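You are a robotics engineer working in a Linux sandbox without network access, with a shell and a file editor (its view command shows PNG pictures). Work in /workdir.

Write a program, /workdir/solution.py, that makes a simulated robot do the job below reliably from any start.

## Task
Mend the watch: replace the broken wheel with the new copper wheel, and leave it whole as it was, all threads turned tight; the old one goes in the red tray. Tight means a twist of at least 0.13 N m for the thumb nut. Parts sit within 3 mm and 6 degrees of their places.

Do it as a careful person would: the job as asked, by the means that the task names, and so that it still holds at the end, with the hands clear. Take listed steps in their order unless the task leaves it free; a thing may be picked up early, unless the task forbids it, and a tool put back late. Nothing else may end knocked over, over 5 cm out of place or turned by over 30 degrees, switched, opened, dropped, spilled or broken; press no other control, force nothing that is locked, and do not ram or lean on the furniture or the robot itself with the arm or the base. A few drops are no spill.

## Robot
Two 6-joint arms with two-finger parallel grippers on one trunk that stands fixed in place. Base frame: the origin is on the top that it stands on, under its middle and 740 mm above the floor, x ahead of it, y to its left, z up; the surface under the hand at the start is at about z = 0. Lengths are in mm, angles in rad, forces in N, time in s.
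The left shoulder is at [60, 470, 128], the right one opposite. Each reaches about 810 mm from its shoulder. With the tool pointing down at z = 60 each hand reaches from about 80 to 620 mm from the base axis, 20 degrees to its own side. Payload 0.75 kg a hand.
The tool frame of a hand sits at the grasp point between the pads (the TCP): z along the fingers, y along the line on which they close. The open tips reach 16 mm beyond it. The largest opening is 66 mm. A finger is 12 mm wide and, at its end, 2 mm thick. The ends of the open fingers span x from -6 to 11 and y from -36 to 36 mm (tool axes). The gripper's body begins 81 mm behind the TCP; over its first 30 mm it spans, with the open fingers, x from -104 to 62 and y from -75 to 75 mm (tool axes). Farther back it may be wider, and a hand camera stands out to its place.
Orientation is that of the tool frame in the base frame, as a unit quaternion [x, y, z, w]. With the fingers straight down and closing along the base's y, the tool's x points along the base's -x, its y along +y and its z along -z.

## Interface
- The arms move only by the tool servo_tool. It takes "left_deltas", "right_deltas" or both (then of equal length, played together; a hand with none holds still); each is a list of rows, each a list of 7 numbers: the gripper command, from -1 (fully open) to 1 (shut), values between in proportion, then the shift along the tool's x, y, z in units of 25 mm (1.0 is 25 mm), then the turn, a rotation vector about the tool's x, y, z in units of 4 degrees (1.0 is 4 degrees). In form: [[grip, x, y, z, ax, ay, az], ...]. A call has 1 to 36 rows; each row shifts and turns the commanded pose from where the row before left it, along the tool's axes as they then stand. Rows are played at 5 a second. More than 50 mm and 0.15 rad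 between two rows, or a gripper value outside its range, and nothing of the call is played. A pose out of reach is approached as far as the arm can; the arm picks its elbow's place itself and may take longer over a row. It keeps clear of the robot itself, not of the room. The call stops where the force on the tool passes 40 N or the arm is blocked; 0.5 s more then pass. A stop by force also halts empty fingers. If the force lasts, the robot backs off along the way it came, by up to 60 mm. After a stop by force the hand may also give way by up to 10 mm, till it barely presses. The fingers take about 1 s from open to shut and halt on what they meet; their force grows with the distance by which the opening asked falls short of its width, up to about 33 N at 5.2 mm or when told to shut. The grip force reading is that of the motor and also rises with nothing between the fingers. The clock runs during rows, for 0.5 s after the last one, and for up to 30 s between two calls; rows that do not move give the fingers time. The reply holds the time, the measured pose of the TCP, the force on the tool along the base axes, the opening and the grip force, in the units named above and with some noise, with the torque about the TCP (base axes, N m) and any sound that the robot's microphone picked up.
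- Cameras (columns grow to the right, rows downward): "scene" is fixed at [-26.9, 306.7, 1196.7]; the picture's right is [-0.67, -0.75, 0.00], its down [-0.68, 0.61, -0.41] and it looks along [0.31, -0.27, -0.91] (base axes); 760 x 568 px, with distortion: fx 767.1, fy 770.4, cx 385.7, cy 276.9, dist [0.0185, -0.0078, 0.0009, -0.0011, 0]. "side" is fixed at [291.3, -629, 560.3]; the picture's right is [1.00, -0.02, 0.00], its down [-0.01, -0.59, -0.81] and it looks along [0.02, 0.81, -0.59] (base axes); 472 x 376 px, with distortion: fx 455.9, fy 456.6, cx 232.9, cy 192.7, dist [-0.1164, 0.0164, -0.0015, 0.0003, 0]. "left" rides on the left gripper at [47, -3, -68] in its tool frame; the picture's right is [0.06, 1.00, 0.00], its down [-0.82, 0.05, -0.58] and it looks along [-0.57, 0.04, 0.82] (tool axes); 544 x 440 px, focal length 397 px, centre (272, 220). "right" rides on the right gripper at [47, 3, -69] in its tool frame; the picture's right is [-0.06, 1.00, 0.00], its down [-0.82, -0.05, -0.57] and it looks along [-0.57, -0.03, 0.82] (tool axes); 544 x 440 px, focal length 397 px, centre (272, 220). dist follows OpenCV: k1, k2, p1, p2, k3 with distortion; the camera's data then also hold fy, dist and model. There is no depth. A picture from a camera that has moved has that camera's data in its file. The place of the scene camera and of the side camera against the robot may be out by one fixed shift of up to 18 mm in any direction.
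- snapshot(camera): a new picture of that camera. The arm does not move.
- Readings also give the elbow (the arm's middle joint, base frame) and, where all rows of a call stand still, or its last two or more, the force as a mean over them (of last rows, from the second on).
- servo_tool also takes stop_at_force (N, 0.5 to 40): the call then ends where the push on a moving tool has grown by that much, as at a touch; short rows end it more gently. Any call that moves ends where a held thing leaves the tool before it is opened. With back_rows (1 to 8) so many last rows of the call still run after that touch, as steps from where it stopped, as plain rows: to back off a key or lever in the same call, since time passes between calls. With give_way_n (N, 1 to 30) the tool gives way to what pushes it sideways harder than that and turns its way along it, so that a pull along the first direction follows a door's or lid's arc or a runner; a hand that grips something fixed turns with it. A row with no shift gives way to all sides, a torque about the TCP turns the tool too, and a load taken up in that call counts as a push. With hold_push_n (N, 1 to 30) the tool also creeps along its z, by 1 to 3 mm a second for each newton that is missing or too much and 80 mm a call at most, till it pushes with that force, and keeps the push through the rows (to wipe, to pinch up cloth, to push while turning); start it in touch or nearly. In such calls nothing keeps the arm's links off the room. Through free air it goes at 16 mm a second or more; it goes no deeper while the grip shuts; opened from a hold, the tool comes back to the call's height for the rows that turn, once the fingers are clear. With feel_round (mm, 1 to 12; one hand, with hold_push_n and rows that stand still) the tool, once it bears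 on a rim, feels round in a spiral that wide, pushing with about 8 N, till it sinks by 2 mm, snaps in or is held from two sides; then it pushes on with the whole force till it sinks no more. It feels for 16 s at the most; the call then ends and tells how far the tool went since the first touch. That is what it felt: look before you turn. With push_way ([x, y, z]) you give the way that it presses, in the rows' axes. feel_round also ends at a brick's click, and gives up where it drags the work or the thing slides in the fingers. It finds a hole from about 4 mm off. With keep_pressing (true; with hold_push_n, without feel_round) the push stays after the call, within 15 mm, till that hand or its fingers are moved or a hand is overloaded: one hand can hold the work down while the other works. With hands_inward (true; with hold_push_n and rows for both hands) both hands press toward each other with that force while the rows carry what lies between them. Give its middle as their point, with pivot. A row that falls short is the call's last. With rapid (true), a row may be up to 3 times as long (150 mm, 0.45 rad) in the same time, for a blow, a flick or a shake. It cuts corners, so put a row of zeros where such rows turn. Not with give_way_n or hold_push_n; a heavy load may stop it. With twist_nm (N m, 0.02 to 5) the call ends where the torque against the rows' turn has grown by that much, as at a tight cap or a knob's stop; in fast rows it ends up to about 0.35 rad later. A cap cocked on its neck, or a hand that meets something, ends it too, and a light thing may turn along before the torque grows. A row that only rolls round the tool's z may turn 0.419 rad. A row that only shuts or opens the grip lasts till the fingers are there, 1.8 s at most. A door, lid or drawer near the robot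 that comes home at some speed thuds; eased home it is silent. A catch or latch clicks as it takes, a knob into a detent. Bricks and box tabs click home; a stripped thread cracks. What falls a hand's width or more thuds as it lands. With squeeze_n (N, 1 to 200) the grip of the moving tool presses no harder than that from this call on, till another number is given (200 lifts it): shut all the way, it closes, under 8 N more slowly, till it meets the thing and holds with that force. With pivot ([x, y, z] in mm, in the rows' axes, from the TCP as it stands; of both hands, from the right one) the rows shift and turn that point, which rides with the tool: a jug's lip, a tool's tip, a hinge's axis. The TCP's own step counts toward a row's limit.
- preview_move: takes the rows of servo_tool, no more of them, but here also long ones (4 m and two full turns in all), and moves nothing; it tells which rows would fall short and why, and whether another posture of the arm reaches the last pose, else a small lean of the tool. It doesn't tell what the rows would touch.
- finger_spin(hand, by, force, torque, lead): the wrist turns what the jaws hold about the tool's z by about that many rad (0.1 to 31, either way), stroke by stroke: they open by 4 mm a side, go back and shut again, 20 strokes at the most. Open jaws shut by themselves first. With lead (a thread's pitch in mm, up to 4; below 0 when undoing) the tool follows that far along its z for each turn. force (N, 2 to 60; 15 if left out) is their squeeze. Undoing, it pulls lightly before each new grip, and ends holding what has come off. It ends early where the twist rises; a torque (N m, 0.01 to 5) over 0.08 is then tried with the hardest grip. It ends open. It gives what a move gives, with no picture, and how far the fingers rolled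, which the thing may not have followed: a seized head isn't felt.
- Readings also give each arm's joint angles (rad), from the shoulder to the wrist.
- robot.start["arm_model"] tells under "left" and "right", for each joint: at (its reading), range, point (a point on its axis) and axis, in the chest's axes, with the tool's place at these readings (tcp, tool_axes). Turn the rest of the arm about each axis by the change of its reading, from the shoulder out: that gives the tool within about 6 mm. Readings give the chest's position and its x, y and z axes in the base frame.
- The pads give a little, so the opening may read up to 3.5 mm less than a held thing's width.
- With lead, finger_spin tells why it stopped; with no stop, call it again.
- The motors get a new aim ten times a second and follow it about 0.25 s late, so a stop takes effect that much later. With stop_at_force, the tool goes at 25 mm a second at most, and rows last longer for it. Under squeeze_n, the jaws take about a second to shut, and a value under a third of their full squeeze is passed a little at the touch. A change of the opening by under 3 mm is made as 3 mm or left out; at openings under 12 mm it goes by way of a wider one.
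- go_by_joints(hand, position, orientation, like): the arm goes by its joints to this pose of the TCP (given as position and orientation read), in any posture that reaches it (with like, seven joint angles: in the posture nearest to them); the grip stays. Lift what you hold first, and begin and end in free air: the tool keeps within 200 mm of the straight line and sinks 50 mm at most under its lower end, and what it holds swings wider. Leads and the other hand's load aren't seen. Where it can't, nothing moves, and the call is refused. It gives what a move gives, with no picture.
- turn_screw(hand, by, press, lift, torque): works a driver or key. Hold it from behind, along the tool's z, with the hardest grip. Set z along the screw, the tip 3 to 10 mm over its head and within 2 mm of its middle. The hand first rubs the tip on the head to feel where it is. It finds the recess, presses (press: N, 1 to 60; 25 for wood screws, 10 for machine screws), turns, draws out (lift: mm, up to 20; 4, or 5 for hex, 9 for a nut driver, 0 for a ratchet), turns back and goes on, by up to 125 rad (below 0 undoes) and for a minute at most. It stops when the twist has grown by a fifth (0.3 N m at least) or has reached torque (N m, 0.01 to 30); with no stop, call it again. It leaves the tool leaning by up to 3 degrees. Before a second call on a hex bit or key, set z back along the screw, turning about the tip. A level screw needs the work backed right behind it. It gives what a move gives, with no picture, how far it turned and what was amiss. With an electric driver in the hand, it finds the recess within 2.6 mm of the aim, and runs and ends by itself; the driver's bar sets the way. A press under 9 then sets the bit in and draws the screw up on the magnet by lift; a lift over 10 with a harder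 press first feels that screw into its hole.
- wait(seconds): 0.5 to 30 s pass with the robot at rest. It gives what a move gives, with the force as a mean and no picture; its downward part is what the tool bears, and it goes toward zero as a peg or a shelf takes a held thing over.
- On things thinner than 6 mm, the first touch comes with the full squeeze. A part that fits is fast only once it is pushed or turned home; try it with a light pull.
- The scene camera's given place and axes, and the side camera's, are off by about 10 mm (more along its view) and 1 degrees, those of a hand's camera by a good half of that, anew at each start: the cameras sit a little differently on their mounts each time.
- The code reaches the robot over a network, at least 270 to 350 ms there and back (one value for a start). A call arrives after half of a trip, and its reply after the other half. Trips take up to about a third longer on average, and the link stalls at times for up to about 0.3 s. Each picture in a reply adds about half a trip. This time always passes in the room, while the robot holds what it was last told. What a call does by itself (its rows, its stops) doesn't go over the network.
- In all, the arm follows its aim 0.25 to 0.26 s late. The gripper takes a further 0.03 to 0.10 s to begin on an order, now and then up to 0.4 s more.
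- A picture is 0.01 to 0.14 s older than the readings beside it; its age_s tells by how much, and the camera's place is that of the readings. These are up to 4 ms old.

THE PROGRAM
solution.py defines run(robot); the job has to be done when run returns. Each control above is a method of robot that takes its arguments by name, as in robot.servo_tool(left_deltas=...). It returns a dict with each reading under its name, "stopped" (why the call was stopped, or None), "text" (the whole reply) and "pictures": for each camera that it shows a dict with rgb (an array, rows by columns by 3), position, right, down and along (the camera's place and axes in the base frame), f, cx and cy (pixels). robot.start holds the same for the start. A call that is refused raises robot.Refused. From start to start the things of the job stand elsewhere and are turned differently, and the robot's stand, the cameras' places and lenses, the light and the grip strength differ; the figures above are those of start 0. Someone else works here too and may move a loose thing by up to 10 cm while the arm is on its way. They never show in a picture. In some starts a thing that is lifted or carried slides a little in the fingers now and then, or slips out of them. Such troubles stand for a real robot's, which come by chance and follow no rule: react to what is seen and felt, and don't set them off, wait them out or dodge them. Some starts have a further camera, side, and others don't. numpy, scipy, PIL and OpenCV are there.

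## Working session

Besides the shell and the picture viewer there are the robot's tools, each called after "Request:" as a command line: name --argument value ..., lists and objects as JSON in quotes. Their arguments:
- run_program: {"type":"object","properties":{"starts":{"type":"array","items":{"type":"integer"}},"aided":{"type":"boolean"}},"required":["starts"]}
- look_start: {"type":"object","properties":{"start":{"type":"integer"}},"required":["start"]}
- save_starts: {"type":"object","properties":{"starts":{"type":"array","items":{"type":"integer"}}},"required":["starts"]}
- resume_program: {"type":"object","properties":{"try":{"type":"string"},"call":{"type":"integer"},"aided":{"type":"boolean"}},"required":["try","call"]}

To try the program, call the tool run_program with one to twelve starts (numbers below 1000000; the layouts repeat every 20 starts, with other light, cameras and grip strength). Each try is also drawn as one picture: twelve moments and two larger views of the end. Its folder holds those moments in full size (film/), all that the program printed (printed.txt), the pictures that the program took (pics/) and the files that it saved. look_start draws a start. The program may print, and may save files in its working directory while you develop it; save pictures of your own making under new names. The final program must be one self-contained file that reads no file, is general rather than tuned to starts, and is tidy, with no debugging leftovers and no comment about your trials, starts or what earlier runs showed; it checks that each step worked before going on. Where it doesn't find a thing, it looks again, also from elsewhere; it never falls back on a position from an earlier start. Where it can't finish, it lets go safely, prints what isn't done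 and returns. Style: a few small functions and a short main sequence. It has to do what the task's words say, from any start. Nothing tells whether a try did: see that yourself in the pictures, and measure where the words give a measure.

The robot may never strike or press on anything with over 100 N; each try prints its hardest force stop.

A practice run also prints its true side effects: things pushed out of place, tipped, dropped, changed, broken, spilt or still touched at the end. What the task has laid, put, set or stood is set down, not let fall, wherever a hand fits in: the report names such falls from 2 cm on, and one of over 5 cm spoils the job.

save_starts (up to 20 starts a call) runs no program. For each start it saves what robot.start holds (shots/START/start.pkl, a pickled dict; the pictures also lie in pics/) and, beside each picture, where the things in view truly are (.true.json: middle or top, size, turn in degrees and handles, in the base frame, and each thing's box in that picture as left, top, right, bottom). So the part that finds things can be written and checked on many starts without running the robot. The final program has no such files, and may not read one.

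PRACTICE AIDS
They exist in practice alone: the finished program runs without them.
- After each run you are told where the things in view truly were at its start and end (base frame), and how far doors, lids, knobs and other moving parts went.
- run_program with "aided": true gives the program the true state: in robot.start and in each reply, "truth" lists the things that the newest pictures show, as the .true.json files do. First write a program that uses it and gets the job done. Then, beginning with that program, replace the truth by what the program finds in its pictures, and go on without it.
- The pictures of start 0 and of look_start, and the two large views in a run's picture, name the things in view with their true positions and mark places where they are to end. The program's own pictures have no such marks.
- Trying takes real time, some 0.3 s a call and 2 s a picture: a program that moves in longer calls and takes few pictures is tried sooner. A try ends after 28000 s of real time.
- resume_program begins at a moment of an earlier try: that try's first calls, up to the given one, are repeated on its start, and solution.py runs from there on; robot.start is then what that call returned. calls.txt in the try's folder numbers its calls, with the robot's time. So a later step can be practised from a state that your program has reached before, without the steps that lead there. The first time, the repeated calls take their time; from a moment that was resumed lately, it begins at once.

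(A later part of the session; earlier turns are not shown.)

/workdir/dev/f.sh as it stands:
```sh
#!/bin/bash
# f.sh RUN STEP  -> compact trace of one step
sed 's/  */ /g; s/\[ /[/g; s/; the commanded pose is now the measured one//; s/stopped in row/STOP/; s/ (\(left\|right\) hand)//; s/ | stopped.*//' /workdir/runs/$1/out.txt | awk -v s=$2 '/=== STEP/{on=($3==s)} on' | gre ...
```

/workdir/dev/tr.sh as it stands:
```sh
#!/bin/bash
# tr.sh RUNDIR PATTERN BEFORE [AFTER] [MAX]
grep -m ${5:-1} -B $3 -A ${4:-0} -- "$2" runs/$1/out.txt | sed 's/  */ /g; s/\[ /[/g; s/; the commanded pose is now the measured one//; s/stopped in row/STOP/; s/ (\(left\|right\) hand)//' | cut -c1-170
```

```bash
cd /workdir; grep -h "= prepare" runs/021_start{2,17,0}/out.txt | sed 's/array//g; s/  */ /g' | cut -c1-400; dev/f.sh 021_start2 9 170 | sed -n 1,60p
```

```text
 = prepare {'broken wheel': ([-152., 44., 0.]), 'dial': ([ 0., 216., 0.]), 'minute hand': ([-180., -40., 0.]), 'hour hand': ([-168., 120., 0.]), 'cap': ([-100., 148., 0.]), 'thumb nut': ([ -24., -148., 0.])}
 = prepare {'broken wheel': ([-152., 0., 0.]), 'dial': ([ 0., 216., 0.]), 'minute hand': ([-180., -84., 0.]), 'hour hand': ([-168., 76., 0.]), 'cap': ([-100., 148., 0.]), 'thumb nut': ([ -36., -148., 0.])}
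 = prepare {'broken wheel': ([-152., 16., 0.]), 'dial': ([ 0., 216., 0.]), 'minute hand': ([-180., -68., 0.]), 'hour hand': ([-168., 92., 0.]), 'cap': ([-100., 148., 0.]), 'thumb nut': ([ 80., -148., 0.])}
=== STEP 9 put_on copper wheel at call 293 cpu 8
> put_on copper wheel
 > rehearse left copper wheel
 #293 r t716 go<rise [49.4 -177.3 89.5] y-1 l1.0 c [6. 3. 20.] F [-0. -0. -6.] Tz 0.0 o 66.0 
 #294 r t718 go<use [-44.3 -486.8 189.9] y-2 l0.3 c [0. -0. 4.] F [7. -0. 2.] Tz 0.02 o 66.0 
 #295 l t723 go<travel [-10.2 39.9 102.3] y-75 l0.2 c [0. -1. 9.] F [-8. 10. -3.] Tz -0.01 o 65.7 
 #297 l t725 go<travel [-10.4 40. 94.4] y-75 l0.3 c [1. -1. 8.] F [5. -6. 2.] Tz -0.02 o 65.7 
 sight True fits 1 best 0.82/228 moved [-0.2 0. 0.1] [0. -0. 0.]
 #299 l t727 go<travel [-10. 38.6 68.6] y-75 l0.8 c [1. -0. 4.] F [1. -1. 3.] Tz 0.01 o 65.7 
 sight True fits 1 best 0.81/205 moved [0.1 0.2 0.1] [0. -0. -0.]
 = rehearse 0.056947603819872766
 > take copper wheel left
 > locate copper wheel left
 #301 l t729 go<rise [-11.7 40. 87.7] y-75 l0.6 c [3. -2. 23.] F [1. -0. -4.] Tz 0.01 o 65.7 
 #302 l t732 go<use [-46.9 458. 191.7] y1 l0.4 c [2. 1. 3.] F [5. -1. 1.] Tz 0.03 o 65.7 
 #303 r t736 go<travel [-106.2 -210.2 102.6] y-1 l0.2 c [4. 6. 2.] F [-3. -5. -0.] Tz 0.02 o 27.9 
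 #305 r t738 go<travel [-102.3 -204.5 88.6] y-1 l0.8 c [1. 1. 1.] F [0. 1. 4.] Tz 0.02 o 27.9 
 find copper wheel True fits 1 best 0.88/105 [-87. -207.3 -1. ] h4.6 l0.2 TRUE [-88. -206. 0.] h-158 tilt0
 #307 r t740 go<travel [-84.5 -204.5 41.9] y-1 l0.8 c [2. 1. 0.] F [1. 2. 3.] Tz -0.03 o 27.9 
 find copper wheel True fits 1 best 0.85/102 [-87.5 -207.3 -0.6] h4.6 l0.2 TRUE [-88. -206. 0.] h-158 tilt0
 > grasp right copper wheel
 #309 r t744 glide<settle [-84.2 -206.5 19.7] y-1 l0.2 c [2. 3. 6.] F [-1. -0. -2.] Tz -0.03 o 27.9 
 #310 r t747 glide<settle [-84.2 -206.4 8.1] y-1 l0.3 c [2. 3. 6.] F [-1. -1. 0.] Tz -0.02 o 27.9 
 #311 r t749 set_fingers<grasp [-84.3 -206.5 8.2] y-1 l0.3 c [2. 3. 6.] F [-2. -2. 0.] Tz -0.04 o 12.1 
 #312 r t752 glide<lift [-84.9 -207.3 18.3] y-1 l0.5 c [3. 4. 6.] F [1. 3. -1.] Tz 0.03 o 12.1 
 = gauge True fits 1 best 0.88/69 held [3.2 -0. 8.7 0.2 0.1 -5.3] at [-88. -207.2 9.6] h4.1 l0.3
 #314 r t754 go<rise [-87. -209.4 92.4] y-1 l0.3 c [3. 4. 12.] F [0. -1. -6.] Tz 0.01 o 12.1 
 #315 r t757 go<use [-48. -488. 189.5] y-1 l0.2 c [4. 1. 4.] F [-5. 0. -5.] Tz 0.01 o 12.1 
 #317 l t761 go<travel [-196.4 259.7 188.1] y1 l0.5 c [3. -3. 5.] F [-2. 5. -3.] Tz -0.02 o 65.7 
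 #320 l t765 go<use [-48.9 458.3 186.7] y1 l0.2 c [3. 0. 8.] F [-5. -0. -4.] Tz 0.03 o 65.7 
 #321 r t768 go<travel [-192.3 -289.2 187. ] y-1 l0.6 c [2. 6. 6.] F [-2. -5. -4.] Tz 0.01 o 12.1 
 #324 r t772 go<use [-53.6 -487.1 186.4] y-1 l0.4 c [9. 0. 7.] F [-7. 1. -3.] Tz 0.0 o 12.1 
 #325 l t776 go<travel [-191.2 64.6 192.4] y0 l0.4 c [-0. -7. 5.] F [-3. 9. -5.] Tz 0.02 o 65.7 
 #328 l t781 go<use [-50. 458. 190.2] y0 l0.4 c [5. 1. 4.] F [-6. -1. -3.] Tz 0.05 o 65.7 
 #329 r t785 go<travel [-186. -88.7 190.7] y-1 l0.1 c [-1. 5. 7.] F [-2. -6. -1.] Tz 0.04 o 12.1 
 #332 r t790 go<use [-49.7 -486.6 189.7] y-1 l0.3 c [5. -0. 4.] F [-6. 0. -3.] Tz -0.02 o 12.1 
 #333 l t792 go<travel [-34.4 260.7 188.4] y0 l0.5 c [1. -2. 8.] F [-5. 4. -4.] Tz -0.01 o 65.7 
 #336 l t796 go<use [-44.7 458.2 190.2] y1 l0.4 c [-1. 0. 4.] F [8. -1. 3.] Tz 0.03 o 65.7 
 #337 r t799 go<travel [-31.8 -289.2 188.3] y-1 l0.2 c [1. 2. 7.] F [-6. -5. -4.] Tz -0.01 o 12.1 
 !! TROUBLE there is no room on the table for the copper wheel
> let_go
 > set_down right [-196. -128. 0.]
 #340 r t804 go<travel [-195. -130. 53.] y-1 l0.1 c [3. 5. 4.] F [-3. -7. -0.] Tz -0.06 o 12.1 
 #342 r t806 go<travel [-193. -124.4 38.8] y-1 l0.9 c [1. 0. 1.] F [1. 2. 4.] Tz -0.01 o 12.1 
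 = gauge True fits 1 best 0.94/74 held [3.2 0. 11.8 0.1 0.2 -4.4] at [-196.2 -124.1 27. ] h3.1 l0.8
 #344 r t810 glide<set_down [-193.4 -127.5 19.1] y-1 l0.1 c [2. 3. 7.] F [2. 2. -2.] Tz 0.01 o 12.1 
 #345 r t813 glide<set_down [-192.7 -126.8 11.5] y-1 l0.6 c [1. 3. 3.] F [2. 3. 7.] Tz -0.01 o 12.1 
 > release right
 #346 r t814 release<set_down [-192.8 -126.8 11.5] y-1 l0.6 c [1. 4. 7.] F [1. 2. -2.] Tz -0.01 o 12.1 
 #347 r t816 set_fingers<release [-192.8 -126.8 11.5] y-1 l0.6 c [1. 4. 7.] F [1. 3. -2.] Tz 0.01 o 27.0 
 #348 r t819 glide<release [-193.5 -127.1 32.3] y-1 l0.5 c [2. 4. 8.] F [-0. 3. -2.] Tz 0.01 o 27.0 
 #349 r t821 go<rise [-194.2 -129.2 91.9] y-1 l0.3 c [1. 4. 14.] F [1. -0. -5.] Tz 0.0 o 27.0 
> put_on copper wheel
 > rehearse left copper wheel
 #350 r t824 go<use [-49.3 -486.9 187.2] y-1 l0.2 c [5. -0. 7.] F [-5. 1. -6.] Tz 0.0 o 27.0 
 #351 l t828 go<travel [-12.2 43.7 104.3] y-75 l0.2 c [3. -5. 7.] F [-7. 10. -2.] Tz 0.05 o 65.7 
 #353 l t831 go<travel [-9.5 39.5 99.6] y-75 l0.7 c [-0. -1. 3.] F [-1. 0. 3.] Tz 0.0 o 65.7 
 sight True fits 1 best 0.77/219 moved [-0.1 -0.1 0.2] [-0. -0. 0.]
 #355 l t833 go<travel [-8.6 37.7 70. ] y-75 l0.8 c [-0. 0. 3.] F [1. -2. 4.] Tz -0.03 o 65.7 
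 sight True fits 1 best 0.85/211 moved [0.2 -0. -0.3] [0. 0. 0.]
```

```bash
cd /workdir; dev/f.sh 021_start10 0 170 | head -70; grep -n "TROUBLE" runs/021_start*/out.txt | grep -v "cap\|watch is not\|no room\|stopped" | cut -c1-150
```

```text
=== STEP 0 prepare at call 0 cpu 0
> prepare
 #2 l t5 go<use [321.1 468.8 189.9] y0 l0.3 c [-1. 1. 4.] F [7. -1. 4.] Tz 0.03 o 65.9 
 #3 r t8 go<use [321.3 -468.8 189.3] y0 l0.3 c [-1. -1. 5.] F [7. 0. 3.] Tz 0.01 o 65.9 
 !! TROUBLE the left camera does not show the fingers
> let_go
> prepare
 > calibrate left
 #10 l t17 go<travel [-35. 63.7 132.7] y-61 l0.4 c [1. -3. 8.] F [-5. 10. -4.] Tz 0.01 o 65.9 
 sight True fits 2 best 0.91/466 moved [-3.6 -18.9 2.3] [-2.6 2.5 -0.1]
 #13 l t22 go<travel [30.9 39.5 114.1] y-130 l0.4 c [2. -3. 8.] F [-7. 11. -4.] Tz 0.0 o 65.9 
 sight True fits 1 best 0.93/458 moved [-0.3 0.8 -0.1] [-0.3 -0. 0. ]
 #16 l t28 go<travel [-49.5 -6.5 114.2] y9 l0.3 c [1. -3. 8.] F [-1. 5. 0.] Tz 0.01 o 65.9 
 sight True fits 1 best 0.92/444 moved [1.4 -0.2 0.3] [-0. -0.2 0. ]
 #19 l t33 go<travel [-1.7 1.2 114.1] y-61 l0.3 c [2. -2. 9.] F [-8. 12. -3.] Tz 0.02 o 65.9 
 sight True fits 1 best 0.93/312 moved [-0.5 -0.2 -0.2] [0. 0. -0.1]
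 > calibrate right
 #22 l t38 go<use [-1.2 464.6 187.1] y0 l0.3 c [0. 1. 6.] F [-0. -1. -4.] Tz -0.04 o 65.9 
 #23 r t42 go<travel [-33.2 -62.9 133.2] y61 l0.5 c [0. 2. 7.] F [-4. -8. -2.] Tz 0.0 o 65.9 
 sight True fits 2 best 0.93/458 moved [4. -13. -4.] [-2.1 -2.9 -2.1]
 #26 r t47 go<travel [-48.5 5.2 114.6] y-8 l0.3 c [-1. 3. 8.] F [-5. -12. -4.] Tz -0.01 o 65.9 
 sight True fits 1 best 0.94/436 moved [-3.1 -2. -0.2] [-0.1 -0.1 0.1]
 #29 r t54 go<travel [32.1 -38.5 114.6] y131 l0.4 c [2. 2. 8.] F [-6. -8. -3.] Tz 0.02 o 65.9 
 sight True fits 1 best 0.94/435 moved [-1.4 0.9 0.5] [-0.2 -0.1 -0. ]
 #32 r t58 go<travel [0.6 -1.2 115.5] y62 l0.5 c [-0. 2. 8.] F [-6. -10. -2.] Tz -0.02 o 65.9 
 sight True fits 1 best 0.95/309 moved [0.5 -0.3 -0.2] [-0. -0. 0.1]
 #35 r t64 go<use [4.4 -466. 189.2] y2 l0.4 c [-1. -1. 4.] F [7. 0. 1.] Tz 0.0 o 65.9 
 = prepare {'broken wheel': array([-152., 44., 0.]), 'dial': array([0., 216., 0.]), 'minute hand': array([-180., -40., 0.]), 'hour hand': array([-168., 120., 0.]), 'cap':
runs/021_start10/out.txt:8:  !! TROUBLE the left camera does not show the fingers
runs/021_start10/out.txt:495:    !! TROUBLE the red tray is not to be seen
runs/021_start10/out.txt:599:  !! TROUBLE the copper wheel slipped out of the fingers
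runs/021_start4/out.txt:561:    !! TROUBLE the dial slipped out of the fingers
```

```bash
cd /workdir; for s in 0 1 4 10; do echo == $s; grep -h "roll<withstands\|roll<stroke.*torque grew\|= check" runs/021_start$s/out.txt | sed 's/  */ /g; s/; the commanded pose.*//; s/stopped in row/STOP/; s/ (\(left\|right\) hand).*//' | cut -c1-130; done
```

```text
== 0
 = check fits 2 best 0.69/288 [-11.1 42.2 12.1] h-65.8 l0.1 TRUE [-11. 42. 12.] h-138 tilt0
 = check fits 1 best 0.98/191 [ 0.4 -0.8 31.5] h-0.2 l0.1 TRUE [ 0. -1. 32.] h0 tilt0
 = check fits 10 best 0.86/111 [35.2 62.5 46.3] h-60.0 l0.0 TRUE [36. 62. 46.] h136 tilt0
 #491 l t1164 roll<stroke [36.9 62.7 43. ] y-40 l0.4 c [ 1. -3. 8.] F [-2. 3. -0.] Tz -0.16 o 19.4 STOP 17
 #493 l t1168 roll<withstands [37. 61.9 43.1] y-51 l0.7 c [-0. -0. -4.] F [-1. 3. -0.] Tz -0.03 o 19.5 STOP 7
 #495 l t1172 roll<withstands [37.4 61.5 43. ] y-49 l0.8 c [ 0. 0. -4.] F [-1. 2. 0.] Tz -0.13 o 19.5 STOP 6
 = check fits 5 best 0.86/124 [35.5 62.7 40. ] h0.0 l0.1 TRUE [37. 62. 40.] h119 tilt0
 = check fits 2 best 0.87/121 [-71.4 0.1 46.5] h76.0 l0.0 TRUE [-72. 0. 46.] h-91 tilt0
 #558 l t1346 roll<stroke [-71.4 -0.7 43.9] y-72 l0.8 c [ 1. -1. 7.] F [-0. 0. 0.] Tz -0.16 o 19.4 STOP 19
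 #560 l t1353 roll<withstands [-71.7 -2.5 43.9] y-81 l1.1 c [ 1. 1. -4.] F [-1. -1. 0.] Tz -0.17 o 19.4 STOP 15
 #562 l t1360 roll<withstands [-71.5 -3.2 44. ] y-81 l1.5 c [-0. 1. -4.] F [-0. 1. -0.] Tz -0.02 o 19.4 STOP 15
 = check fits 2 best 0.85/125 [-71.5 0. 40. ] h-0.0 l0.3 TRUE [-72. -1. 40.] h-124 tilt0
 = check fits 6 best 0.85/114 [ 36. -61.6 45.6] h68.0 l0.1 TRUE [ 35. -63. 46.] h-121 tilt0
 #629 r t1556 roll<stroke [ 38.7 -59.2 41.2] y55 l1.5 c [-2. -1. 11.] F [5. 8. 5.] Tz -0.01 o 19.4 STOP 20
 #632 r t1567 roll<withstands [ 37.4 -61.1 41.6] y46 l0.6 c [-1. -1. -4.] F [3. 4. 2.] Tz -0.03 o 19.3 STOP 15
 #634 r t1572 roll<withstands [ 37.6 -61.2 41.7] y60 l0.7 c [-0. -1. -4.] F [2. 4. 1.] Tz -0.14 o 19.8 STOP 6
 = check fits 10 best 0.85/111 [ 36.2 -61.3 39.6] h0.0 l0.4 TRUE [ 37. -63. 40.] h-149 tilt0
 = check fits 2 best 0.93/193 [ 0.3 -0.2 39.8] h-120.3 l1.0 TRUE [ 0. -0.4 41. ] h-120 tilt0
 = check fits 2 best 0.95/210 [ 0.4 0.4 50.3] h-0.0 l0.6 TRUE [ 0. -1. 51.] h0 tilt0
== 1
 = check fits 2 best 0.68/281 [-11.3 42.6 11.8] h-65.4 l0.1 TRUE [-11. 43. 12.] h-11 tilt0
 = check fits 1 best 0.97/187 [ 0.1 0.1 31.5] h-0.1 l0.1 TRUE [ 1. 0. 32.] h0 tilt0
 = check fits 26 best 0.82/113 [35.7 62.1 46.2] h-52.0 l0.1 TRUE [36. 62. 46.] h141 tilt0
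 #410 l t989 roll<stroke [37.2 62.7 44. ] y-44 l0.5 c [ 1. -2. 11.] F [ 6. -7. 4.] Tz -0.13 o 19.5 STOP 17
 #412 l t995 roll<withstands [37. 62.7 43.6] y-62 l0.6 c [ 0. -0. -4.] F [ 5. -7. 5.] Tz -0.03 o 19.8 STOP 8
 #416 l t1005 roll<withstands [38.1 60.9 43.6] y-58 l0.2 c [-1. -1. -4.] F [ 5. -7. 5.] Tz -0.09 o 19.5 STOP 5
 = check fits 26 best 0.84/116 [35.5 62. 40.7] h-0.0 l0.1 TRUE [37. 62. 40.] h111 tilt0
 = check fits 2 best 0.86/150 [-71. -0.4 46.6] h-53.0 l0.3 TRUE [-72. 0. 46.] h139 tilt0
 #484 r t1193 roll<stroke [-71.8 2. 44.1] y84 l0.7 c [2. 2. 8.] F [-0. 3. 2.] Tz -0.16 o 19.5 STOP 17
 #486 r t1203 roll<withstands [-70.3 2.1 43.8] y44 l1.0 c [-1. -1. -4.] F [ 0. -2. 0.] Tz 0.01 o 19.5 STOP 17
 #488 r t1211 roll<withstands [-69.8 3.2 43.7] y43 l1.4 c [-0. -1. -4.] F [-1. -2. 1.] Tz -0.01 o 19.5 STOP 17
 = check fits 2 best 0.86/157 [-71.1 -0.4 40.1] h-0.0 l0.1 TRUE [-72. -1. 40.] h121 tilt0
 = check fits 3 best 0.87/168 [ 36.3 -61.5 46.2] h82.0 l0.2 TRUE [ 36.1 -62.1 46. ] h-77 tilt0
 #551 r t1386 roll<stroke [ 38.2 -61.7 43.9] y67 l0.7 c [0. 2. 7.] F [1. 2. 0.] Tz -0.13 o 19.5 STOP 17
 #553 r t1393 roll<withstands [ 39.6 -61.4 43.8] y39 l1.1 c [-1. -0. -4.] F [-2. -2. -0.] Tz -0.03 o 19.5 STOP 11
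 #556 r t1403 roll<withstands [ 37.4 -62.9 41.7] y39 l0.4 c [-2. 0. -4.] F [-1. -2. -0.] Tz -0.14 o 19.1 STOP 11
 = check fits 2 best 0.88/175 [ 36.3 -61.6 40.1] h-0.0 l0.0 TRUE [ 36. -63. 40.] h-97 tilt0
 = check fits 2 best 0.91/257 [ 0.2 -0.3 40.1] h-120.5 l0.6 TRUE [-0.7 -0.6 41. ] h-121 tilt0
 = check fits 2 best 0.95/271 [ 0.9 0.3 50. ] h-0.7 l0.5 TRUE [ 0. 0.4 51. ] h-1 tilt0
== 4
 = check fits 2 best 0.66/287 [-11.2 42.1 11.7] h-84.3 l0.1 TRUE [-11. 42. 12.] h-84 tilt0
 = check fits 1 best 0.98/194 [ 0.1 -0. 31.2] h-0.0 l0.1 TRUE [ 1. 0. 32.] h0 tilt0
 = check fits 2 best 0.86/133 [35.3 62.2 45.8] h-62.0 l0.1 TRUE [36. 63. 46.] h134 tilt0
 #462 l t1108 roll<stroke [36.4 61.2 41.5] y-56 l0.9 c [-1. -1. 8.] F [ 2. -1. 2.] Tz -0.15 o 19.4 STOP 19
 #466 l t1121 roll<withstands [37.2 59.9 41.5] y-59 l0.3 c [-0. 0. -4.] F [ 1. -1. 2.] Tz -0.08 o 19.4 STOP 13
 #469 l t1131 roll<withstands [36.6 61.3 41.8] y-59 l0.2 c [ 0. 0. -4.] F [ 1. -2. 2.] Tz -0.1 o 19.4 STOP 12
 = check fits 2 best 0.85/152 [35.5 61.9 39.9] h-0.0 l0.1 TRUE [35.9 62.9 40. ] h107 tilt0
 = check fits 2 best 0.87/139 [-71.4 -0.7 46.3] h73.0 l0.1 TRUE [-72. 0. 46.] h-95 tilt0
 #542 l t1342 roll<stroke [-71.6 -4. 44.4] y-54 l1.1 c [ 1. -1. 7.] F [-3. 3. -0.] Tz -0.17 o 19.4 STOP 18
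 #546 l t1354 roll<withstands [-73. -2. 41.5] y-66 l0.2 c [ 1. 1. -4.] F [-2. 4. 1.] Tz -0.05 o 19.3 STOP 9
 #549 l t1363 roll<withstands [-72.8 -2.4 42.7] y-66 l0.2 c [ 2. 1. -4.] F [-3. 3. -1.] Tz -0.05 o 19.3 STOP 8
 = check fits 2 best 0.86/151 [-71.6 -0.6 40. ] h0.0 l0.1 TRUE [-72. 0. 40.] h-111 tilt0
 = check fits 2 best 0.86/116 [ 36. -62. 45.9] h-172.0 l0.1 TRUE [ 36. -63. 46.] h15 tilt0
 #648 r t1644 roll<stroke [ 37.3 -62.3 42.3] y44 l2.9 c [-0. 2. 12.] F [ 8. 10. 4.] Tz -0.11 o 19.4 STOP 19
 #650 r t1653 roll<withstands [ 38.3 -62. 43.6] y32 l3.5 c [ 0. -1. -6.] F [7. 9. 5.] Tz -0.1 o 19.4 STOP 16
 #652 r t1658 roll<withstands [ 38.4 -61.6 45.5] y50 l3.7 c [ 0. 0. -5.] F [5. 6. 4.] Tz -0.13 o 19.6 STOP 5
 = check fits 2 best 0.86/133 [ 36.1 -62. 39.8] h0.0 l0.1 TRUE [ 35.9 -61.9 40. ] h-15 tilt0
 = check fits 2 best 0.94/206 [ 0. -0.7 39.8] h-120.1 l1.0 TRUE [ 1. 0.3 41. ] h-121 tilt0
 = check fits 2 best 0.94/233 [ 0.4 -0.2 50.1] h-0.0 l0.6 TRUE [ 1. 0.7 51. ] h-1 tilt0
== 10
 = check fits 2 best 0.66/266 [-11.2 42.2 12. ] h-65.1 l0.0 TRUE [-11. 42. 12.] h115 tilt0
 = check fits 1 best 0.96/196 [-0.1 0.3 31.6] h0.1 l0.2 TRUE [ 0. 0. 32.] h0 tilt0
 = check fits 26 best 0.82/103 [36.1 61.7 45.9] h-55.0 l0.4 TRUE [36. 62. 46.] h139 tilt0
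 #582 l t1268 roll<stroke [39.1 61.6 43. ] y-35 l1.0 c [-1. -1. 9.] F [-0. 0. 0.] Tz -0.16 o 19.5 STOP 16
 #584 l t1278 roll<withstands [38.2 60.1 42.9] y-75 l1.3 c [ 0. 2. -4.] F [ 1. -1. 0.] Tz -0.05 o 19.5 STOP 16
 #586 l t1287 roll<withstands [38.6 59.2 42.7] y-74 l1.6 c [-1. 1. -4.] F [ 0. -2. 2.] Tz -0.01 o 19.5 STOP 16
 = check fits 26 best 0.82/117 [36. 61.7 39.9] h0.0 l0.2 TRUE [36. 62. 40.] h122 tilt0
 = check fits 26 best 0.82/103 [-70.9 -0.9 46.1] h80.0 l0.0 TRUE [-72. -1. 46.] h-79 tilt0
 #649 l t1463 roll<stroke [-72. -4.4 44. ] y-90 l1.3 c [-0. 2. 9.] F [ 2. -6. 2.] Tz -0.12 o 19.5 STOP 20
 #653 l t1474 roll<withstands [-71.8 -2.5 42.7] y-72 l0.3 c [ 0. 0. -4.] F [-0. 2. 0.] Tz -0.06 o 19.5 STOP 7
 #655 l t1478 roll<withstands [-71.7 -2.7 42.4] y-69 l0.3 c [-0. 0. -4.] F [-0. 3. -0.] Tz -0.12 o 19.5 STOP 6
 = check fits 2 best 0.88/126 [-71. -0.9 39.9] h-0.0 l0.1 TRUE [-72. 1. 40.] h-112 tilt0
 = check fits 2 best 0.88/114 [ 36.5 -62.2 46.4] h79.0 l0.0 TRUE [ 36. -63. 46.] h-84 tilt0
 #721 r t1653 roll<stroke [ 39.4 -60.5 43.7] y62 l1.1 c [-2. 1. 10.] F [-1. -2. 1.] Tz -0.11 o 19.9 STOP 17
 #727 r t1674 roll<withstands [ 38. -62.9 42.2] y36 l0.2 c [-1. 1. -4.] F [-0. -1. 1.] Tz -0.01 o 19.1 STOP 14
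 #732 r t1690 roll<withstands [ 38.6 -62.4 41.8] y34 l0.5 c [-2. 0. -4.] F [0. 0. 1.] Tz -0.08 o 19.5 STOP 15
 = check fits 5 best 0.86/119 [ 36.5 -62.1 40.1] h-0.0 l0.3 TRUE [ 36. -62. 40.] h-100 tilt0
 = check fits 2 best 0.97/183 [ 0.6 -0.9 39.9] h-120.1 l0.3 TRUE [ 0. -0.4 41. ] h-120 tilt1
 = check fits 2 best 0.92/194 [ 1.1 -0.4 50.3] h0.2 l0.5 TRUE [ 1. -1. 51.] h0 tilt0
```

```bash
cd /workdir; dev/tr.sh runs/021_start10 "TROUBLE the red tray" 62 6 1 | cut -c1-170; echo; dev/tr.sh runs/021_start10 "TROUBLE the copper wheel slipped" 12 22 1 | cut -c1-200
```

```text
grep: runs/runs/021_start10/out.txt: No such file or directory
grep: runs/runs/021_start10/out.txt: No such file or directory
```

```bash
cd /workdir; dev/tr.sh runs/021_start4 "TROUBLE the dial slipped" 22 50 1 | cut -c1-200; cat dev/lib.py dev/sheet.py
```

```text
import glob,pickle,sys,os
for _f in sorted(glob.glob('/workdir/src/[a-z]_*.py')): exec(compile(open(_f).read(),_f,'exec'))
np.set_printoptions(linewidth=220, suppress=True, precision=2)
DEG=np.array([1,1,1,57.3,57.3,57.3])
_L={}
def load(run):
    if run not in _L: _L[run]=pickle.load(open(f'/workdir/runs/{run}/log.pkl','rb'))
    return _L[run]
def picture(run,i):
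    e=load(run)['log'][i]; p=dict(next(iter(e['r']['pictures'].values()))); p['rgb']=cv2.imdecode(np.frombuffer(p['rgb'],np.uint8),1); return p
def view(run,i,seen=True):
    e=load(run)['log'][i]; p=picture(run,i)
    v=View(p,e['camera'] if 'camera' in e else camera_of(p)); v.e=e; v.rgb=p['rgb']
    if 'tool' in e:
        v.tool=e['tool']
        for s in (1,-1): v.hide(place(e['tool'],finger_hull(e['opening'],s)))
        if seen and e.get('seen') is not None: v.tool=e['seen']@inv(e['camera'])@e['tool']; v.camera=e['seen']
    return v
def rect(v,c,z,r,size=600,gain=1.3,grid=5):
    u=(np.arange(size)-size/2+.5)*2*r/size
    P=np.stack([c[0]-u[:,None]+0*u[None],c[1]-u[None]+0*u[:,None],np.full((size,size),z)],-1)
    px=v.project(P).astype(np.float32)
    im=cv2.remap(v.rgb,px[...,0],px[...,1],cv2.INTER_CUBIC)
    im=(255*(im/255.)**(1/gain)).astype(np.uint8)
    if grid:
        for x in np.arange(-int(r/grid)*grid,r+.1,grid):
            for y in np.arange(-int(r/grid)*grid,r+.1,grid):
                cv2.circle(im,(int(size/2+x*size/2/r),int(size/2+y*size/2/r)),2 if x==0 and y==0 else 1,(0,255,255),-1)
    return im
def overlay(v,frame,curves,scale=2,box=None,gain=1.3,text=''):
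    im=(255*(v.rgb/255.)**(1/gain)).astype(np.uint8)
    x0,y0=0,0
    if box is not None:
        if np.isscalar(box): box=[*v.project(frame[:3,3]+5*UP),box]
        x0,y0=int(box[0]-box[2]),int(box[1]-box[2]); M=np.array([[1.,0,-x0],[0,1,-y0]]); im=cv2.warpAffine(im,M,(2*box[2],2*box[2]))
    im=cv2.resize(im,None,fx=scale,fy=scale,interpolation=cv2.INTER_CUBIC)
    for c in curves:
        pts,finds,nor,ok=find_edges(v,frame,c,1.5)
        if not len(pts): continue
        px=v.project(place(frame,pts))
        good=ok&(abs(((finds-px)*nor).sum(1))<1)
        for p,g in zip(px,good): cv2.circle(im,tuple(((p-[x0,y0]+.5)*scale*16-8).astype(int).tolist()),16,(0,255,0) if g else (255,0,255),-1,cv2.LINE_AA,4)
    if text: cv2.putText(im,text,(4,im.shape[0]-8),0,0.5,(0,255,255),1,cv2.LINE_AA)
    return im
def save(ims,cols=3,name='v/c.png'):
    h=max(i.shape[0] for i in ims); w=max(i.shape[1] for i in ims); rows=(len(ims)+cols-1)//cols
    W=np.zeros((rows*h,cols*w,3),np.uint8)
    for k,im in enumerate(ims): W[k//cols*h:k//cols*h+im.shape[0],k%cols*w:k%cols*w+im.shape[1]]=im
    cv2.imwrite('/workdir/'+name,W[...,::-1])
def calibrate(make,p0,items,steps=3,reach=2,sig=None):
    """items: (view, guess, doubt). make(params)->curves"""
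    p=np.array(p0,float); sig=np.ones(len(p)) if sig is None else np.array(sig,float); poses=[g for _,g,_ in items]
    for it in range(steps):
        n=len(p); H=np.zeros((n+6*len(items),)*2); g=np.zeros(len(H)); H[:n,:n]=np.diag(1/sig**2); g[:n]=(p-p0)/sig**2; info=[]
        for k,(v,G,D) in enumerate(items):
            f=fit(v,staged(make(p),*((12,6,3,reach) if it==0 else (3,reach))),G,D,poses[k]); poses[k]=F=f.pose; info.append((f.share,f.count))
            eye=place(inv(F),v.camera[:3,3]); base=make(p)
            def pts(q):
                out=[]
                for c,b in zip(make(q),base):
                    facing=((eye-b.points)*b.across).sum(1)>0; P0=b.points-b.wall*facing[:,None]*UP
                    out.append((c.points-c.wall*facing[:,None]*UP)[v.sees(v.project(place(F,P0)))])
                return np.concatenate(out)
            _,fi,no,ok=map(np.concatenate,zip(*(find_edges(v,F,c,reach) for c in base)))
            ms=lambda q,s:((v.project(place(nudged(F,s),pts(q)))-fi)*no).sum(1)
            m=ms(p,np.zeros(6)); J=np.array([ms(p+1e-4*a,np.zeros(6))-m for a in np.eye(n)]+[ms(p,1e-4*a)-m for a in np.eye(6)]).T/1e-4
            w=ok/(1+(m/.6)**2); ix=np.r_[:n,n+6*k:n+6*k+6]
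            H[np.ix_(ix,ix)]+=J.T@(J*w[:,None]); g[ix]+=J.T@(w*m)
            H[np.ix_(ix[n:],ix[n:])]+=inv(D); g[ix[n:]]+=inv(D)@gap(G,F)
        d=-np.linalg.solve(H,g); p=p+d[:n]; poses=[nudged(F,d[n+6*k:n+6*k+6]) for k,F in enumerate(poses)]
    print('params',p,'+-',np.sqrt(np.diag(inv(H))[:n]))
    print('shares',np.array(info)[:,0])
    return p,poses
import pickle,sys,numpy as np,cv2
def pics(run):
    d=pickle.load(open(f'{run}/log.pkl','rb'))
    out=[]
    for i,e in enumerate(d['log']):
        for c,p in e['r'].get('pictures',{}).items():
            im=p['rgb']
            if isinstance(im,bytes): im=cv2.imdecode(np.frombuffer(im,np.uint8),1)
            out.append((i,e.get('tag',''),c,im))
    return out
def sheet(items,name,cols=3,scale=1.0):
    w,h=int(544*scale),int(440*scale)
    rows=(len(items)+cols-1)//cols
    W=np.zeros((rows*h,cols*w,3),np.uint8)
    for k,(i,tag,c,im) in enumerate(items):
        im=cv2.resize(im,(w,h),interpolation=cv2.INTER_AREA if scale<1 else cv2.INTER_CUBIC).copy()
        cv2.putText(im,f'{i} {tag}',(4,h-8),0,0.55,(0,255,0),1,cv2.LINE_AA)
        W[k//cols*h:k//cols*h+h,k%cols*w:k%cols*w+w]=im
    cv2.imwrite(name,W[...,::-1])
if __name__=='__main__':
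    P=pics(sys.argv[1])
    print(' '.join(f'{i}:{t}' for i,t,c,_ in P)) if len(sys.argv)<3 else None
    if len(sys.argv)>2:
        sel=sys.argv[2]
        if ':' in sel:
            a,b=map(int,sel.split(':')); P=[p for p in P if a<=p[0]<=b]
        elif sel!='all':
            s=list(map(int,sel.split(','))); P=[p for p in P if p[0] in s]
        sheet(P,'v/s.png',int(sys.argv[3]) if len(sys.argv)>3 else 3,float(sys.argv[4]) if len(sys.argv)>4 else 1)grep: runs/runs/021_start4/out.txt: No such file or directory
```

```bash
cd /workdir; dev/f.sh 021_start10 8 190 | grep -v "glide<\|go<use\|go<rise\|release" | head -70; echo; dev/f.sh 021_start10 9 200 | grep -B8 -A22 "TROUBLE the copper wheel slipped"
```

```text
=== STEP 8 discard broken wheel at call 236 cpu 7
> discard broken wheel
 > locate red tray
 #238 r t592 go<travel [48.4 -310.8 99.8] y3 l0.2 c [4. 3. 5.] F [-6. -3. 0.] Tz 0.07 o 65.5 
 #240 r t594 go<travel [52.2 -308.3 88.6] y3 l0.8 c [0. 1. 1.] F [1. 1. 3.] Tz 0.03 o 65.5 
 find red tray True fits 1 best 0.81/62 [47.9 -306.8 8.9] h0.6 l0.2 TRUE [62. -300. 0.] h-90 tilt0
 > take broken wheel right
 > locate broken wheel right
 #243 l t601 go<travel [-12.5 43.7 102.1] y-75 l0.4 c [2. -3. 7.] F [-6. 10. -2.] Tz 0.01 o 27.7 
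 #245 l t604 go<travel [-10.9 41.2 66. ] y-75 l1.0 c [1. -1. 2.] F [0. -2. 3.] Tz -0.04 o 27.7 
 sight True fits 1 best 0.71/336 moved [-0.1 0.6 -0.2] [0.1 -0. -0.1]
 find broken wheel True fits 1 best 0.77/92 [-11.2 42.4 11.7] h5.9 l0.1 TRUE [-10. 43. 12.] h24 tilt0
 > grasp left broken wheel
 #249 l t612 set_fingers<grasp [-10.1 39.4 19.7] y-75 l0.1 c [2. -3. 11.] F [4. -6. 1.] Tz 0.02 o 12.9 
 = gauge True fits 1 best 0.87/69 held [3.4 0. 7.9 -0.2 0.3 -80.9] at [-11.1 42.9 31.9] h6.0 l0.4
 > set_down left [-152. 44. 0.]
 #253 l t621 go<travel [-147.2 41.8 94.5] y1 l0.5 c [-1. -0. 13.] F [4. -12. 0.] Tz 0.03 o 12.9 
 #255 l t624 go<travel [-147.4 41.6 39.4] y1 l0.9 c [-0. -2. 1.] F [1. -1. 3.] Tz -0.06 o 12.9 
 = gauge True fits 1 best 0.87/69 held [3.3 0. 8. -0.1 0.1 -81. ] at [-150.7 41.5 31.4] h82.4 l0.9
 > take broken wheel right
 > locate broken wheel right
 #264 r t647 go<travel [-164.2 41.4 103.4] y3 l0.5 c [-1. 3. 8.] F [-3. -13. -2.] Tz -0.01 o 27.7 
 #266 r t650 go<travel [-164. 42.8 91.5] y3 l0.8 c [-1. 2. 5.] F [-1. -4. 2.] Tz -0.03 o 27.7 
 find broken wheel True fits 1 best 0.77/92 [-151.8 42.8 1.7] h82.6 l0.4 TRUE [-152. 44. 0.] h100 tilt0
 #268 r t652 go<travel [-149.8 44.3 47.5] y3 l1.0 c [0. 2. 4.] F [1. 1. 3.] Tz 0.04 o 27.7 
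 find broken wheel True fits 1 best 0.75/90 [-152.2 42.6 1.4] h82.8 l0.5 TRUE [-152. 44. 0.] h100 tilt0
 > grasp right broken wheel
 #272 r t660 set_fingers<grasp [-149.7 42.2 10.4] y3 l0.1 c [0. 5. 13.] F [-1. -4. 0.] Tz -0.02 o 12.9 
 = gauge True fits 1 best 0.88/67 held [3. -0. 8.7 0.2 0.5 -80.2] at [-152.8 41.8 8.7] h82.9 l0.8
 > locate red tray right
 #276 r t670 go<travel [34.7 -305.7 96.5] y3 l0.5 c [0. 0. 9.] F [7. 4. 0.] Tz 0.0 o 12.9 
 #278 r t672 go<travel [33.9 -306.1 91.7] y3 l0.1 c [1. 1. 7.] F [6. 2. -1.] Tz 0.02 o 12.9 
 = gauge True fits 1 best 0.89/68 held [2.9 -0. 8.9 -0. 0.5 -80.4] at [31. -306.3 82.8] h83.3 l0.5
 find red tray False fits 1 best 0.57/32 [47.9 -306.8 8.9] h0.6 l0.2 TRUE [61. -300. 0.] h-90 tilt0
 #280 r t674 go<travel [34.1 -306. 87.8] y3 l0.5 c [1. 1. 2.] F [1. 1. 3.] Tz 0.0 o 12.9 
 = gauge True fits 1 best 0.88/67 held [2.9 -0. 8.9 -0. 0.3 -80.4] at [31.3 -306.1 78.9] h83.3 l0.2
 find red tray False fits 1 best 0.56/31 [47.9 -306.8 0. ] h0.6 l0.0 TRUE [61. -300. 0.] h-90 tilt0
 #284 r t680 go<travel [49.3 -309.9 100.1] y3 l0.2 c [4. 3. 5.] F [-5. -2. 0.] Tz 0.06 o 12.9 
 #286 r t682 go<travel [52.2 -307.5 89.5] y3 l0.8 c [1. 1. 1.] F [0. 0. 4.] Tz 0.02 o 12.9 
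 = gauge True fits 1 best 0.89/68 held [2.8 -0. 9.1 -0.1 0.3 -80.5] at [49.5 -307.5 80.4] h83.2 l0.5
 find red tray False fits 13 best 0.52/29 [65.6 -307.6 0. ] h0.6 l0.0 TRUE [61. -300. 0.] h-90 tilt0
 #289 l t687 go<travel [-149.3 265.7 189.4] y1 l0.4 c [1. -4. 5.] F [-3. 6. -2.] Tz -0.02 o 26.5 
 #293 r t694 go<travel [-152.9 -277.8 190.4] y3 l0.3 c [1. 5. 4.] F [-2. -5. -3.] Tz 0.03 o 12.9 
 #296 r t699 go<travel [56. -302. 100.] y3 l0.1 c [4. 3. 6.] F [-6. -4. 0.] Tz 0.06 o 12.9 
 #298 r t701 go<travel [60.1 -299.2 89.7] y3 l0.8 c [1. 0. 1.] F [1. 1. 3.] Tz 0.02 o 12.9 
 = gauge True fits 1 best 0.89/68 held [2.9 0. 9. -0.3 0.4 -80.8] at [57.3 -299.3 80.6] h83.6 l0.4
 find red tray False fits 13 best 0.69/34 [73. -300.2 0. ] h0.6 l0.0 TRUE [61. -300. 0.] h-90 tilt0
 #301 l t708 go<travel [-145.5 64.2 192.4] y1 l0.8 c [1. -2. 6.] F [-3. 9. -4.] Tz -0.03 o 26.5 
 #305 r t717 go<travel [-162.5 -76. 191.8] y3 l0.6 c [0. 2. 7.] F [-2. -8. -4.] Tz 0.0 o 12.5 
 #308 r t721 go<travel [5.3 -116.6 101.9] y3 l0.1 c [2. 3. 7.] F [-4. -7. -0.] Tz 0.0 o 12.5 
 #310 r t724 go<travel [6.7 -114.4 90. ] y3 l0.8 c [1. 2. 3.] F [1. 2. 3.] Tz -0.01 o 12.5 
 = gauge True fits 1 best 0.84/64 held [2.9 0. 8.8 -0.2 0.3 -81.2] at [3.9 -114.4 81.2] h84.0 l0.7
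 find red tray False fits 1 best 0.24/9 [21.2 -115.2 0. ] h0.6 l0.0 
 #313 l t730 go<travel [9.9 268.7 190.3] y1 l0.1 c [2. -3. 6.] F [-5. 4. -4.] Tz -0.02 o 26.5 
 #317 r t736 go<travel [5.6 -268.1 191.6] y3 l0.6 c [3. 2. 5.] F [-5. -4. -3.] Tz 0.02 o 12.5 
 #320 r t740 go<travel [46. -329.5 103.6] y3 l0.8 c [2. 1. 1.] F [1. 0. 3.] Tz 0.04 o 12.5 
 #322 r t742 go<travel [47.1 -329.1 88.7] y3 l0.7 c [1. 1. 1.] F [1. 0. 3.] Tz -0.02 o 12.5 
 = gauge True fits 1 best 0.89/68 held [2.8 -0. 9. -0.1 0.3 -81.4] at [44.4 -329.2 79.6] h84.2 l0.5
 find red tray False fits 1 best 0.17/7 [60. -329.8 0. ] h0.6 l0.0 TRUE [61. -300. 0.] h-90 tilt0
 #324 r t746 go<travel [29.4 -118.5 102.2] y3 l0.7 c [2. 3. 7.] F [-6. -6. -3.] Tz -0.04 o 12.5 
 #326 r t748 go<travel [30.7 -116.5 91.1] y3 l1.0 c [1. 2. 3.] F [1. 1. 3.] Tz 0.01 o 12.5 
 = gauge True fits 1 best 0.86/65 held [2.9 0. 8.8 -0.4 0.4 -81.6] at [27.9 -116.5 82.2] h84.3 l0.7
 find red tray False fits 1 best 0.18/7 [45.2 -117.1 0. ] h0.6 l0.0 
 !! TROUBLE the red tray is not to be seen
> let_go
 > set_down right [-152. 44. 0.]
 #328 r t751 go<travel [-151.5 44.2 104.9] y3 l0.7 c [2. 2. 7.] F [-3. -14. -3.] Tz 0.0 o 12.5 
 #330 r t754 go<travel [-149.6 47.3 42.8] y3 l0.8 c [1. 1. 4.] F [-1. 0. 2.] Tz 0.04 o 12.5 
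 = gauge True fits 1 best 0.87/66 held [2.8 -0. 8.8 -0.1 0.1 -81.6] at [-152.4 47.2 34. ] h84.6 l0.8
> discard broken wheel

 > grasp right copper wheel
 #386 r t858 glide<settle [55.5 -135.5 18.4] y3 l0.0 c [3. 3. 10.] F [0. 2. -1.] Tz 0.02 o 28.1 
 #387 r t861 glide<settle [54.6 -136.3 4.7] y3 l0.5 c [4. 4. 13.] F [2. 2. -2.] Tz -0.01 o 28.1 
 #388 r t864 glide<settle [56.5 -135.2 7.7] y3 l0.1 c [2. 3. 11.] F [-3. -2. -2.] Tz 0.0 o 28.1 
 #389 r t866 set_fingers<grasp [56.4 -135.2 7.9] y3 l0.1 c [2. 3. 11.] F [0. 0. -1.] Tz -0.04 o 12.5 
 #390 r t869 glide<lift [55.7 -135.6 17. ] y3 l0.1 c [3. 3. 12.] F [2. 2. -1.] Tz 0.02 o 12.1 
 = gauge True fits 1 best 0.89/68 held [3.1 -0.1 8. 0.1 -0.2 1.2] at [52.6 -135.8 9. ] h1.4 l0.2
 #392 r t872 go<rise [54.6 -137.6 89.6] y3 l1.1 c [2. 3. 19.] F [2. 2. 1.] Tz 0.01 o 0.0 STOP 6: the held thing left the tool
 !! TROUBLE the copper wheel slipped out of the fingers
> let_go
> put_on copper wheel
 > rehearse left copper wheel
 #394 r t876 go<use [8.3 -466.7 189.9] y3 l0.3 c [-1. -0. 5.] F [6. 0. 1.] Tz -0.01 o 0.0 
 #395 l t880 go<travel [-12.8 41.7 100.3] y-75 l0.3 c [3. -4. 9.] F [-5. 11. -2.] Tz 0.0 o 65.5 
 #397 l t882 go<travel [-9.3 38.6 96.9] y-75 l0.7 c [0. -1. 4.] F [2. -4. 4.] Tz 0.06 o 65.5 
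 sight True fits 1 best 0.80/231 moved [0.1 0. -0. ] [0. -0. 0.1]
 #399 l t884 go<travel [-9.1 38.5 68.2] y-75 l0.9 c [0. -1. 3.] F [0. -2. 3.] Tz 0.01 o 65.5 
 sight True fits 1 best 0.82/207 moved [-0. -0. 0.2] [-0. -0. 0.]
 = rehearse -0.05792956169134947
 > take copper wheel left
 > locate copper wheel left
 #401 l t886 go<rise [-10.5 39.8 89.3] y-75 l0.1 c [2. -3. 20.] F [2. -3. -3.] Tz -0.01 o 65.5 
 #402 l t889 go<use [-5.4 464.8 185. ] y1 l0.7 c [3. 1. 9.] F [-1. -0. -5.] Tz 0.0 o 65.5 
 #403 r t893 go<travel [37.2 -140. 102.5] y3 l0.9 c [2. 3. 6.] F [-7. -8. -2.] Tz -0.01 o 28.1 
 #405 r t895 go<travel [38.3 -137.2 90. ] y3 l0.9 c [1. 1. 3.] F [-1. -0. 4.] Tz 0.01 o 28.1 
 find copper wheel True fits 37 best 0.91/109 [53.1 -141.3 0.1] h7.1 l0.3 TRUE [51. -142. 0.] h-155 tilt0
 #407 r t897 go<travel [56.3 -139.9 43.6] y3 l1.0 c [1. 2. 3.] F [1. 1. 3.] Tz 0.0 o 28.1 
 find copper wheel True fits 1 best 0.82/99 [52.9 -141.2 -0.1] h7.2 l0.3 TRUE [51. -142. 0.] h-155 tilt0
 > grasp right copper wheel
 #409 r t902 glide<settle [54.1 -141.3 18.9] y3 l0.2 c [4. 3. 11.] F [-1. -1. -0.] Tz 0.05 o 28.1 
 #410 r t905 glide<settle [56.3 -142. 8.5] y3 l0.0 c [2. 4. 10.] F [-0. -2. -2.] Tz -0.04 o 28.1 
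```

```bash
cd /workdir; dev/f.sh 021_start4 10 200 | grep -B16 -A48 "TROUBLE the dial slipped"
```

```text
 #350 l t834 go<travel [3. 61.6 83.1] y-0 l1.0 c [1. -1. 3.] F [1. -1. 4.] Tz -0.04 o 65.9 
 sight True fits 1 best 0.70/100 moved [-0. 0.4 -0.1] [0. 0. -0.]
 = rehearse 0.048942114463915436
 > take dial left
 > locate dial left
 #352 l t837 go<rise [1.5 63.6 90.4] y-0 l0.2 c [2. -3. 19.] F [1. -1. -5.] Tz 0.01 o 65.9 
 #353 l t839 go<travel [-11.3 277.8 98. ] y-0 l0.3 c [1. 0. 7.] F [8. -3. 0.] Tz 0.06 o 65.9 
 #355 l t842 go<travel [-11. 277.6 83. ] y-1 l0.8 c [1. 0. 0.] F [2. -1. 4.] Tz 0.03 o 65.9 
 find dial True fits 1 best 1.00/276 [-0.5 216. 1.1] h-0.9 l0.2 TRUE [1. 216. 0.] h-1 tilt0
 #357 l t844 go<travel [4.5 276.4 37.8] y-1 l0.9 c [2. 1. 1.] F [1. -1. 3.] Tz 0.03 o 65.9 
 find dial True fits 1 best 0.99/203 [0.2 216. 0.5] h-0.8 l0.2 TRUE [1. 216. 0.] h-1 tilt0
 > grasp left dial
 #359 l t848 glide<settle [4.2 278.6 14. ] y-1 l0.1 c [3. -1. 6.] F [1. -0. 0.] Tz -0.02 o 65.9 
 #360 l t852 glide<settle [3.7 278.7 3.7] y-1 l0.2 c [3. -2. 6.] F [-1. 0. 0.] Tz -0.04 o 65.9 
 #361 l t854 set_fingers<grasp [3.7 278.4 3.8] y-1 l0.3 c [3. -1. 5.] F [0. -1. -1.] Tz -0.02 o 44.6 
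 #362 l t857 glide<lift [5. 279. 14.2] y-1 l0.3 c [2. -2. 6.] F [2. -0. -0.] Tz 0.06 o 0.0 STOP 11: the held thing left the tool
 !! TROUBLE the dial slipped out of the fingers
> let_go
 #363 l t858 set_fingers<free_hand [4.5 279.2 14.2] y-1 l0.1 c [0. -0. -0.] F [2. -0. 0.] Tz 0.04 o 32.9 
 #364 l t862 glide<free_hand [2.5 279.4 32.6] y-1 l0.6 c [2. -0. 2.] F [2. -1. -2.] Tz -0.01 o 32.9 
 #365 l t864 go<rise [-0.6 280.8 91.8] y-1 l1.7 c [3. -1. 6.] F [-0. 0. -5.] Tz -0.04 o 32.9 
> put_on dial
 > rehearse left dial
 #367 l t868 go<travel [1.6 64.5 109.2] y-0 l0.4 c [2. -3. 6.] F [-7. 7. -1.] Tz 0.0 o 66.1 
 sight True fits 1 best 0.73/114 moved [0.1 -0.2 0. ] [-0. 0. 0.]
 #370 l t871 go<travel [3.7 61.9 83.3] y-0 l0.9 c [0. -1. 2.] F [2. -1. 3.] Tz 0.02 o 66.1 
 sight True fits 1 best 0.79/108 moved [-0.4 0.3 -0.5] [0.1 0.1 -0.1]
 = rehearse -0.05625370015874279
 > take dial left
 > locate dial left
 #372 l t873 go<rise [1.6 64.1 89.7] y-0 l0.4 c [2. -3. 19.] F [0. -1. -5.] Tz 0.0 o 66.1 
 #373 l t876 go<travel [-11.1 277.3 97.2] y-0 l0.3 c [2. 1. 7.] F [7. -4. 1.] Tz 0.02 o 66.1 
 #375 l t878 go<travel [-10.3 277.7 82.4] y-1 l0.8 c [2. 0. 1.] F [1. -1. 4.] Tz 0.04 o 66.1 
 find dial True fits 1 best 1.00/270 [-2.4 216.9 0.8] h-1.5 l0.3 TRUE [-1. 217. 0.] h-2 tilt0
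 #377 l t880 go<travel [3.3 278.5 36.5] y-1 l0.5 c [1. -0. 1.] F [1. -1. 3.] Tz 0.06 o 66.1 
 find dial True fits 1 best 0.99/198 [-2.1 216.8 0.3] h-1.5 l0.2 TRUE [-1. 217. 0.] h-2 tilt0
 > grasp left dial
 #379 l t885 glide<settle [2.4 280.1 13.2] y-1 l0.1 c [3. -2. 6.] F [2. -1. 1.] Tz -0.05 o 66.1 
 #380 l t888 glide<settle [1.5 279.2 3.1] y-2 l0.1 c [4. -1. 6.] F [0. -0. -2.] Tz -0.01 o 66.1 
 #381 l t890 set_fingers<grasp [1.6 279.5 3.2] y-2 l0.1 c [4. -2. 5.] F [0. 0. 0.] Tz -0.04 o 44.6 
 #382 l t893 glide<lift [1.6 279.9 13. ] y-2 l0.2 c [3. -2. 6.] F [5. -2. -2.] Tz -0.02 o 44.6 
 = gauge True fits 6 best 0.94/148 held [2.2 -62.3 2.9 0.3 0.1 -0.1] at [-2.2 217.7 9.9] h-1.4 l0.3
 > insert left 
 #384 l t896 go<rise [-2.2 281.3 92.1] y-2 l1.3 c [5. -2. 12.] F [-0. -1. -6.] Tz 0.01 o 44.6 
 #385 l t899 go<travel [0.9 64.6 99.8] y-0 l0.3 c [2. -4. 9.] F [-7. 8. -3.] Tz 0.0 o 44.6 
 #387 l t901 go<travel [3.6 62.8 76.2] y-0 l0.5 c [0. -3. 4.] F [1. -1. 2.] Tz 0.01 o 44.6 
 #388 l t904 glide<insert [2. 63.5 58.8] y0 l0.5 c [2. -3. 12.] F [1. 1. -2.] Tz -0.03 o 44.6 
 = gauge True fits 1 best 0.94/148 held [2.2 -62.3 3. 0.3 0.1 -0.1] at [-0.2 1.3 55.3] h0.1 l0.2
 sight True fits 25 best 0.64/146 moved [0.8 -0.4 -0. ] [0. -0. -0.1]
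 #390 l t908 glide<settle [2.5 63.1 58. ] y-0 l0.5 c [1. -3. 11.] F [-1. 1. -2.] Tz -0.02 o 44.6 
 #391 l t911 glide<settle [1.6 62. 58.1] y-0 l0.4 c [2. -2. 10.] F [-2. 2. -2.] Tz -0.02 o 44.6 
 #392 l t914 glide<settle [1.7 61.9 58.3] y-0 l0.4 c [3. -2. 10.] F [0. -1. -1.] Tz -0.02 o 44.6 
 #393 l t917 glide<line_up [1.3 62.5 53.3] y-0 l0.4 c [3. -3. 12.] F [0. 0. -2.] Tz -0.02 o 44.6 
 #394 l t920 glide<settle [1.9 63.6 58.6] y-0 l0.5 c [2. -4. 12.] F [2. -3. -1.] Tz -0.03 o 44.6 
 #395 l t923 glide<settle [1.7 63.2 57.7] y-0 l0.5 c [3. -4. 12.] F [3. -4. -1.] Tz -0.05 o 44.6 
 #396 l t926 glide<settle [1.6 63.3 57.4] y-0 l0.6 c [3. -4. 12.] F [-2. 2. -3.] Tz -0.02 o 44.6 
 #397 l t929 glide<settle [2.7 62.1 57.7] y-0 l0.3 c [2. -3. 11.] F [1. -0. -1.] Tz -0.03 o 44.6 
 #398 l t932 glide<line_up [2. 62.4 54.4] y-0 l0.3 c [4. -3. 11.] F [0. -0. -1.] Tz 0.0 o 44.6 
 lined up: miss [-0.2 0.2 0.1 -0. 0. -0. ] bias [0.8 -0.3] target [2.3 62.2 54.3] sag [-0.5 20.2 9.7 0.4 1. -0.7] fr [2.7 14.7 6.3 2.7 3.1 3.3]
 > lower left 16.0
 #399 l t935 glide<lower [2. 62.9 44.1] y0 l0.4 c [4. -4. 12.] F [-2. 2. -3.] Tz -0.01 o 44.6 
 #400 l t938 glide<lower [3. 62.1 34.4] y-0 l0.3 c [3. -4. 8.] F [0. -1. 3.] Tz -0.01 o 44.6 
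 = lower True 
 > release left
 #401 l t939 release<put_on [2.9 62.1 34.4] y-0 l0.3 c [3. -3. 11.] F [-1. 2. -2.] Tz 0.0 o 44.6 
```

```bash
cd /workdir; python3 dev/sheet.py runs/021_start10 4,6,241,279,299,294 3 0.8
```

```text
(no output)
```

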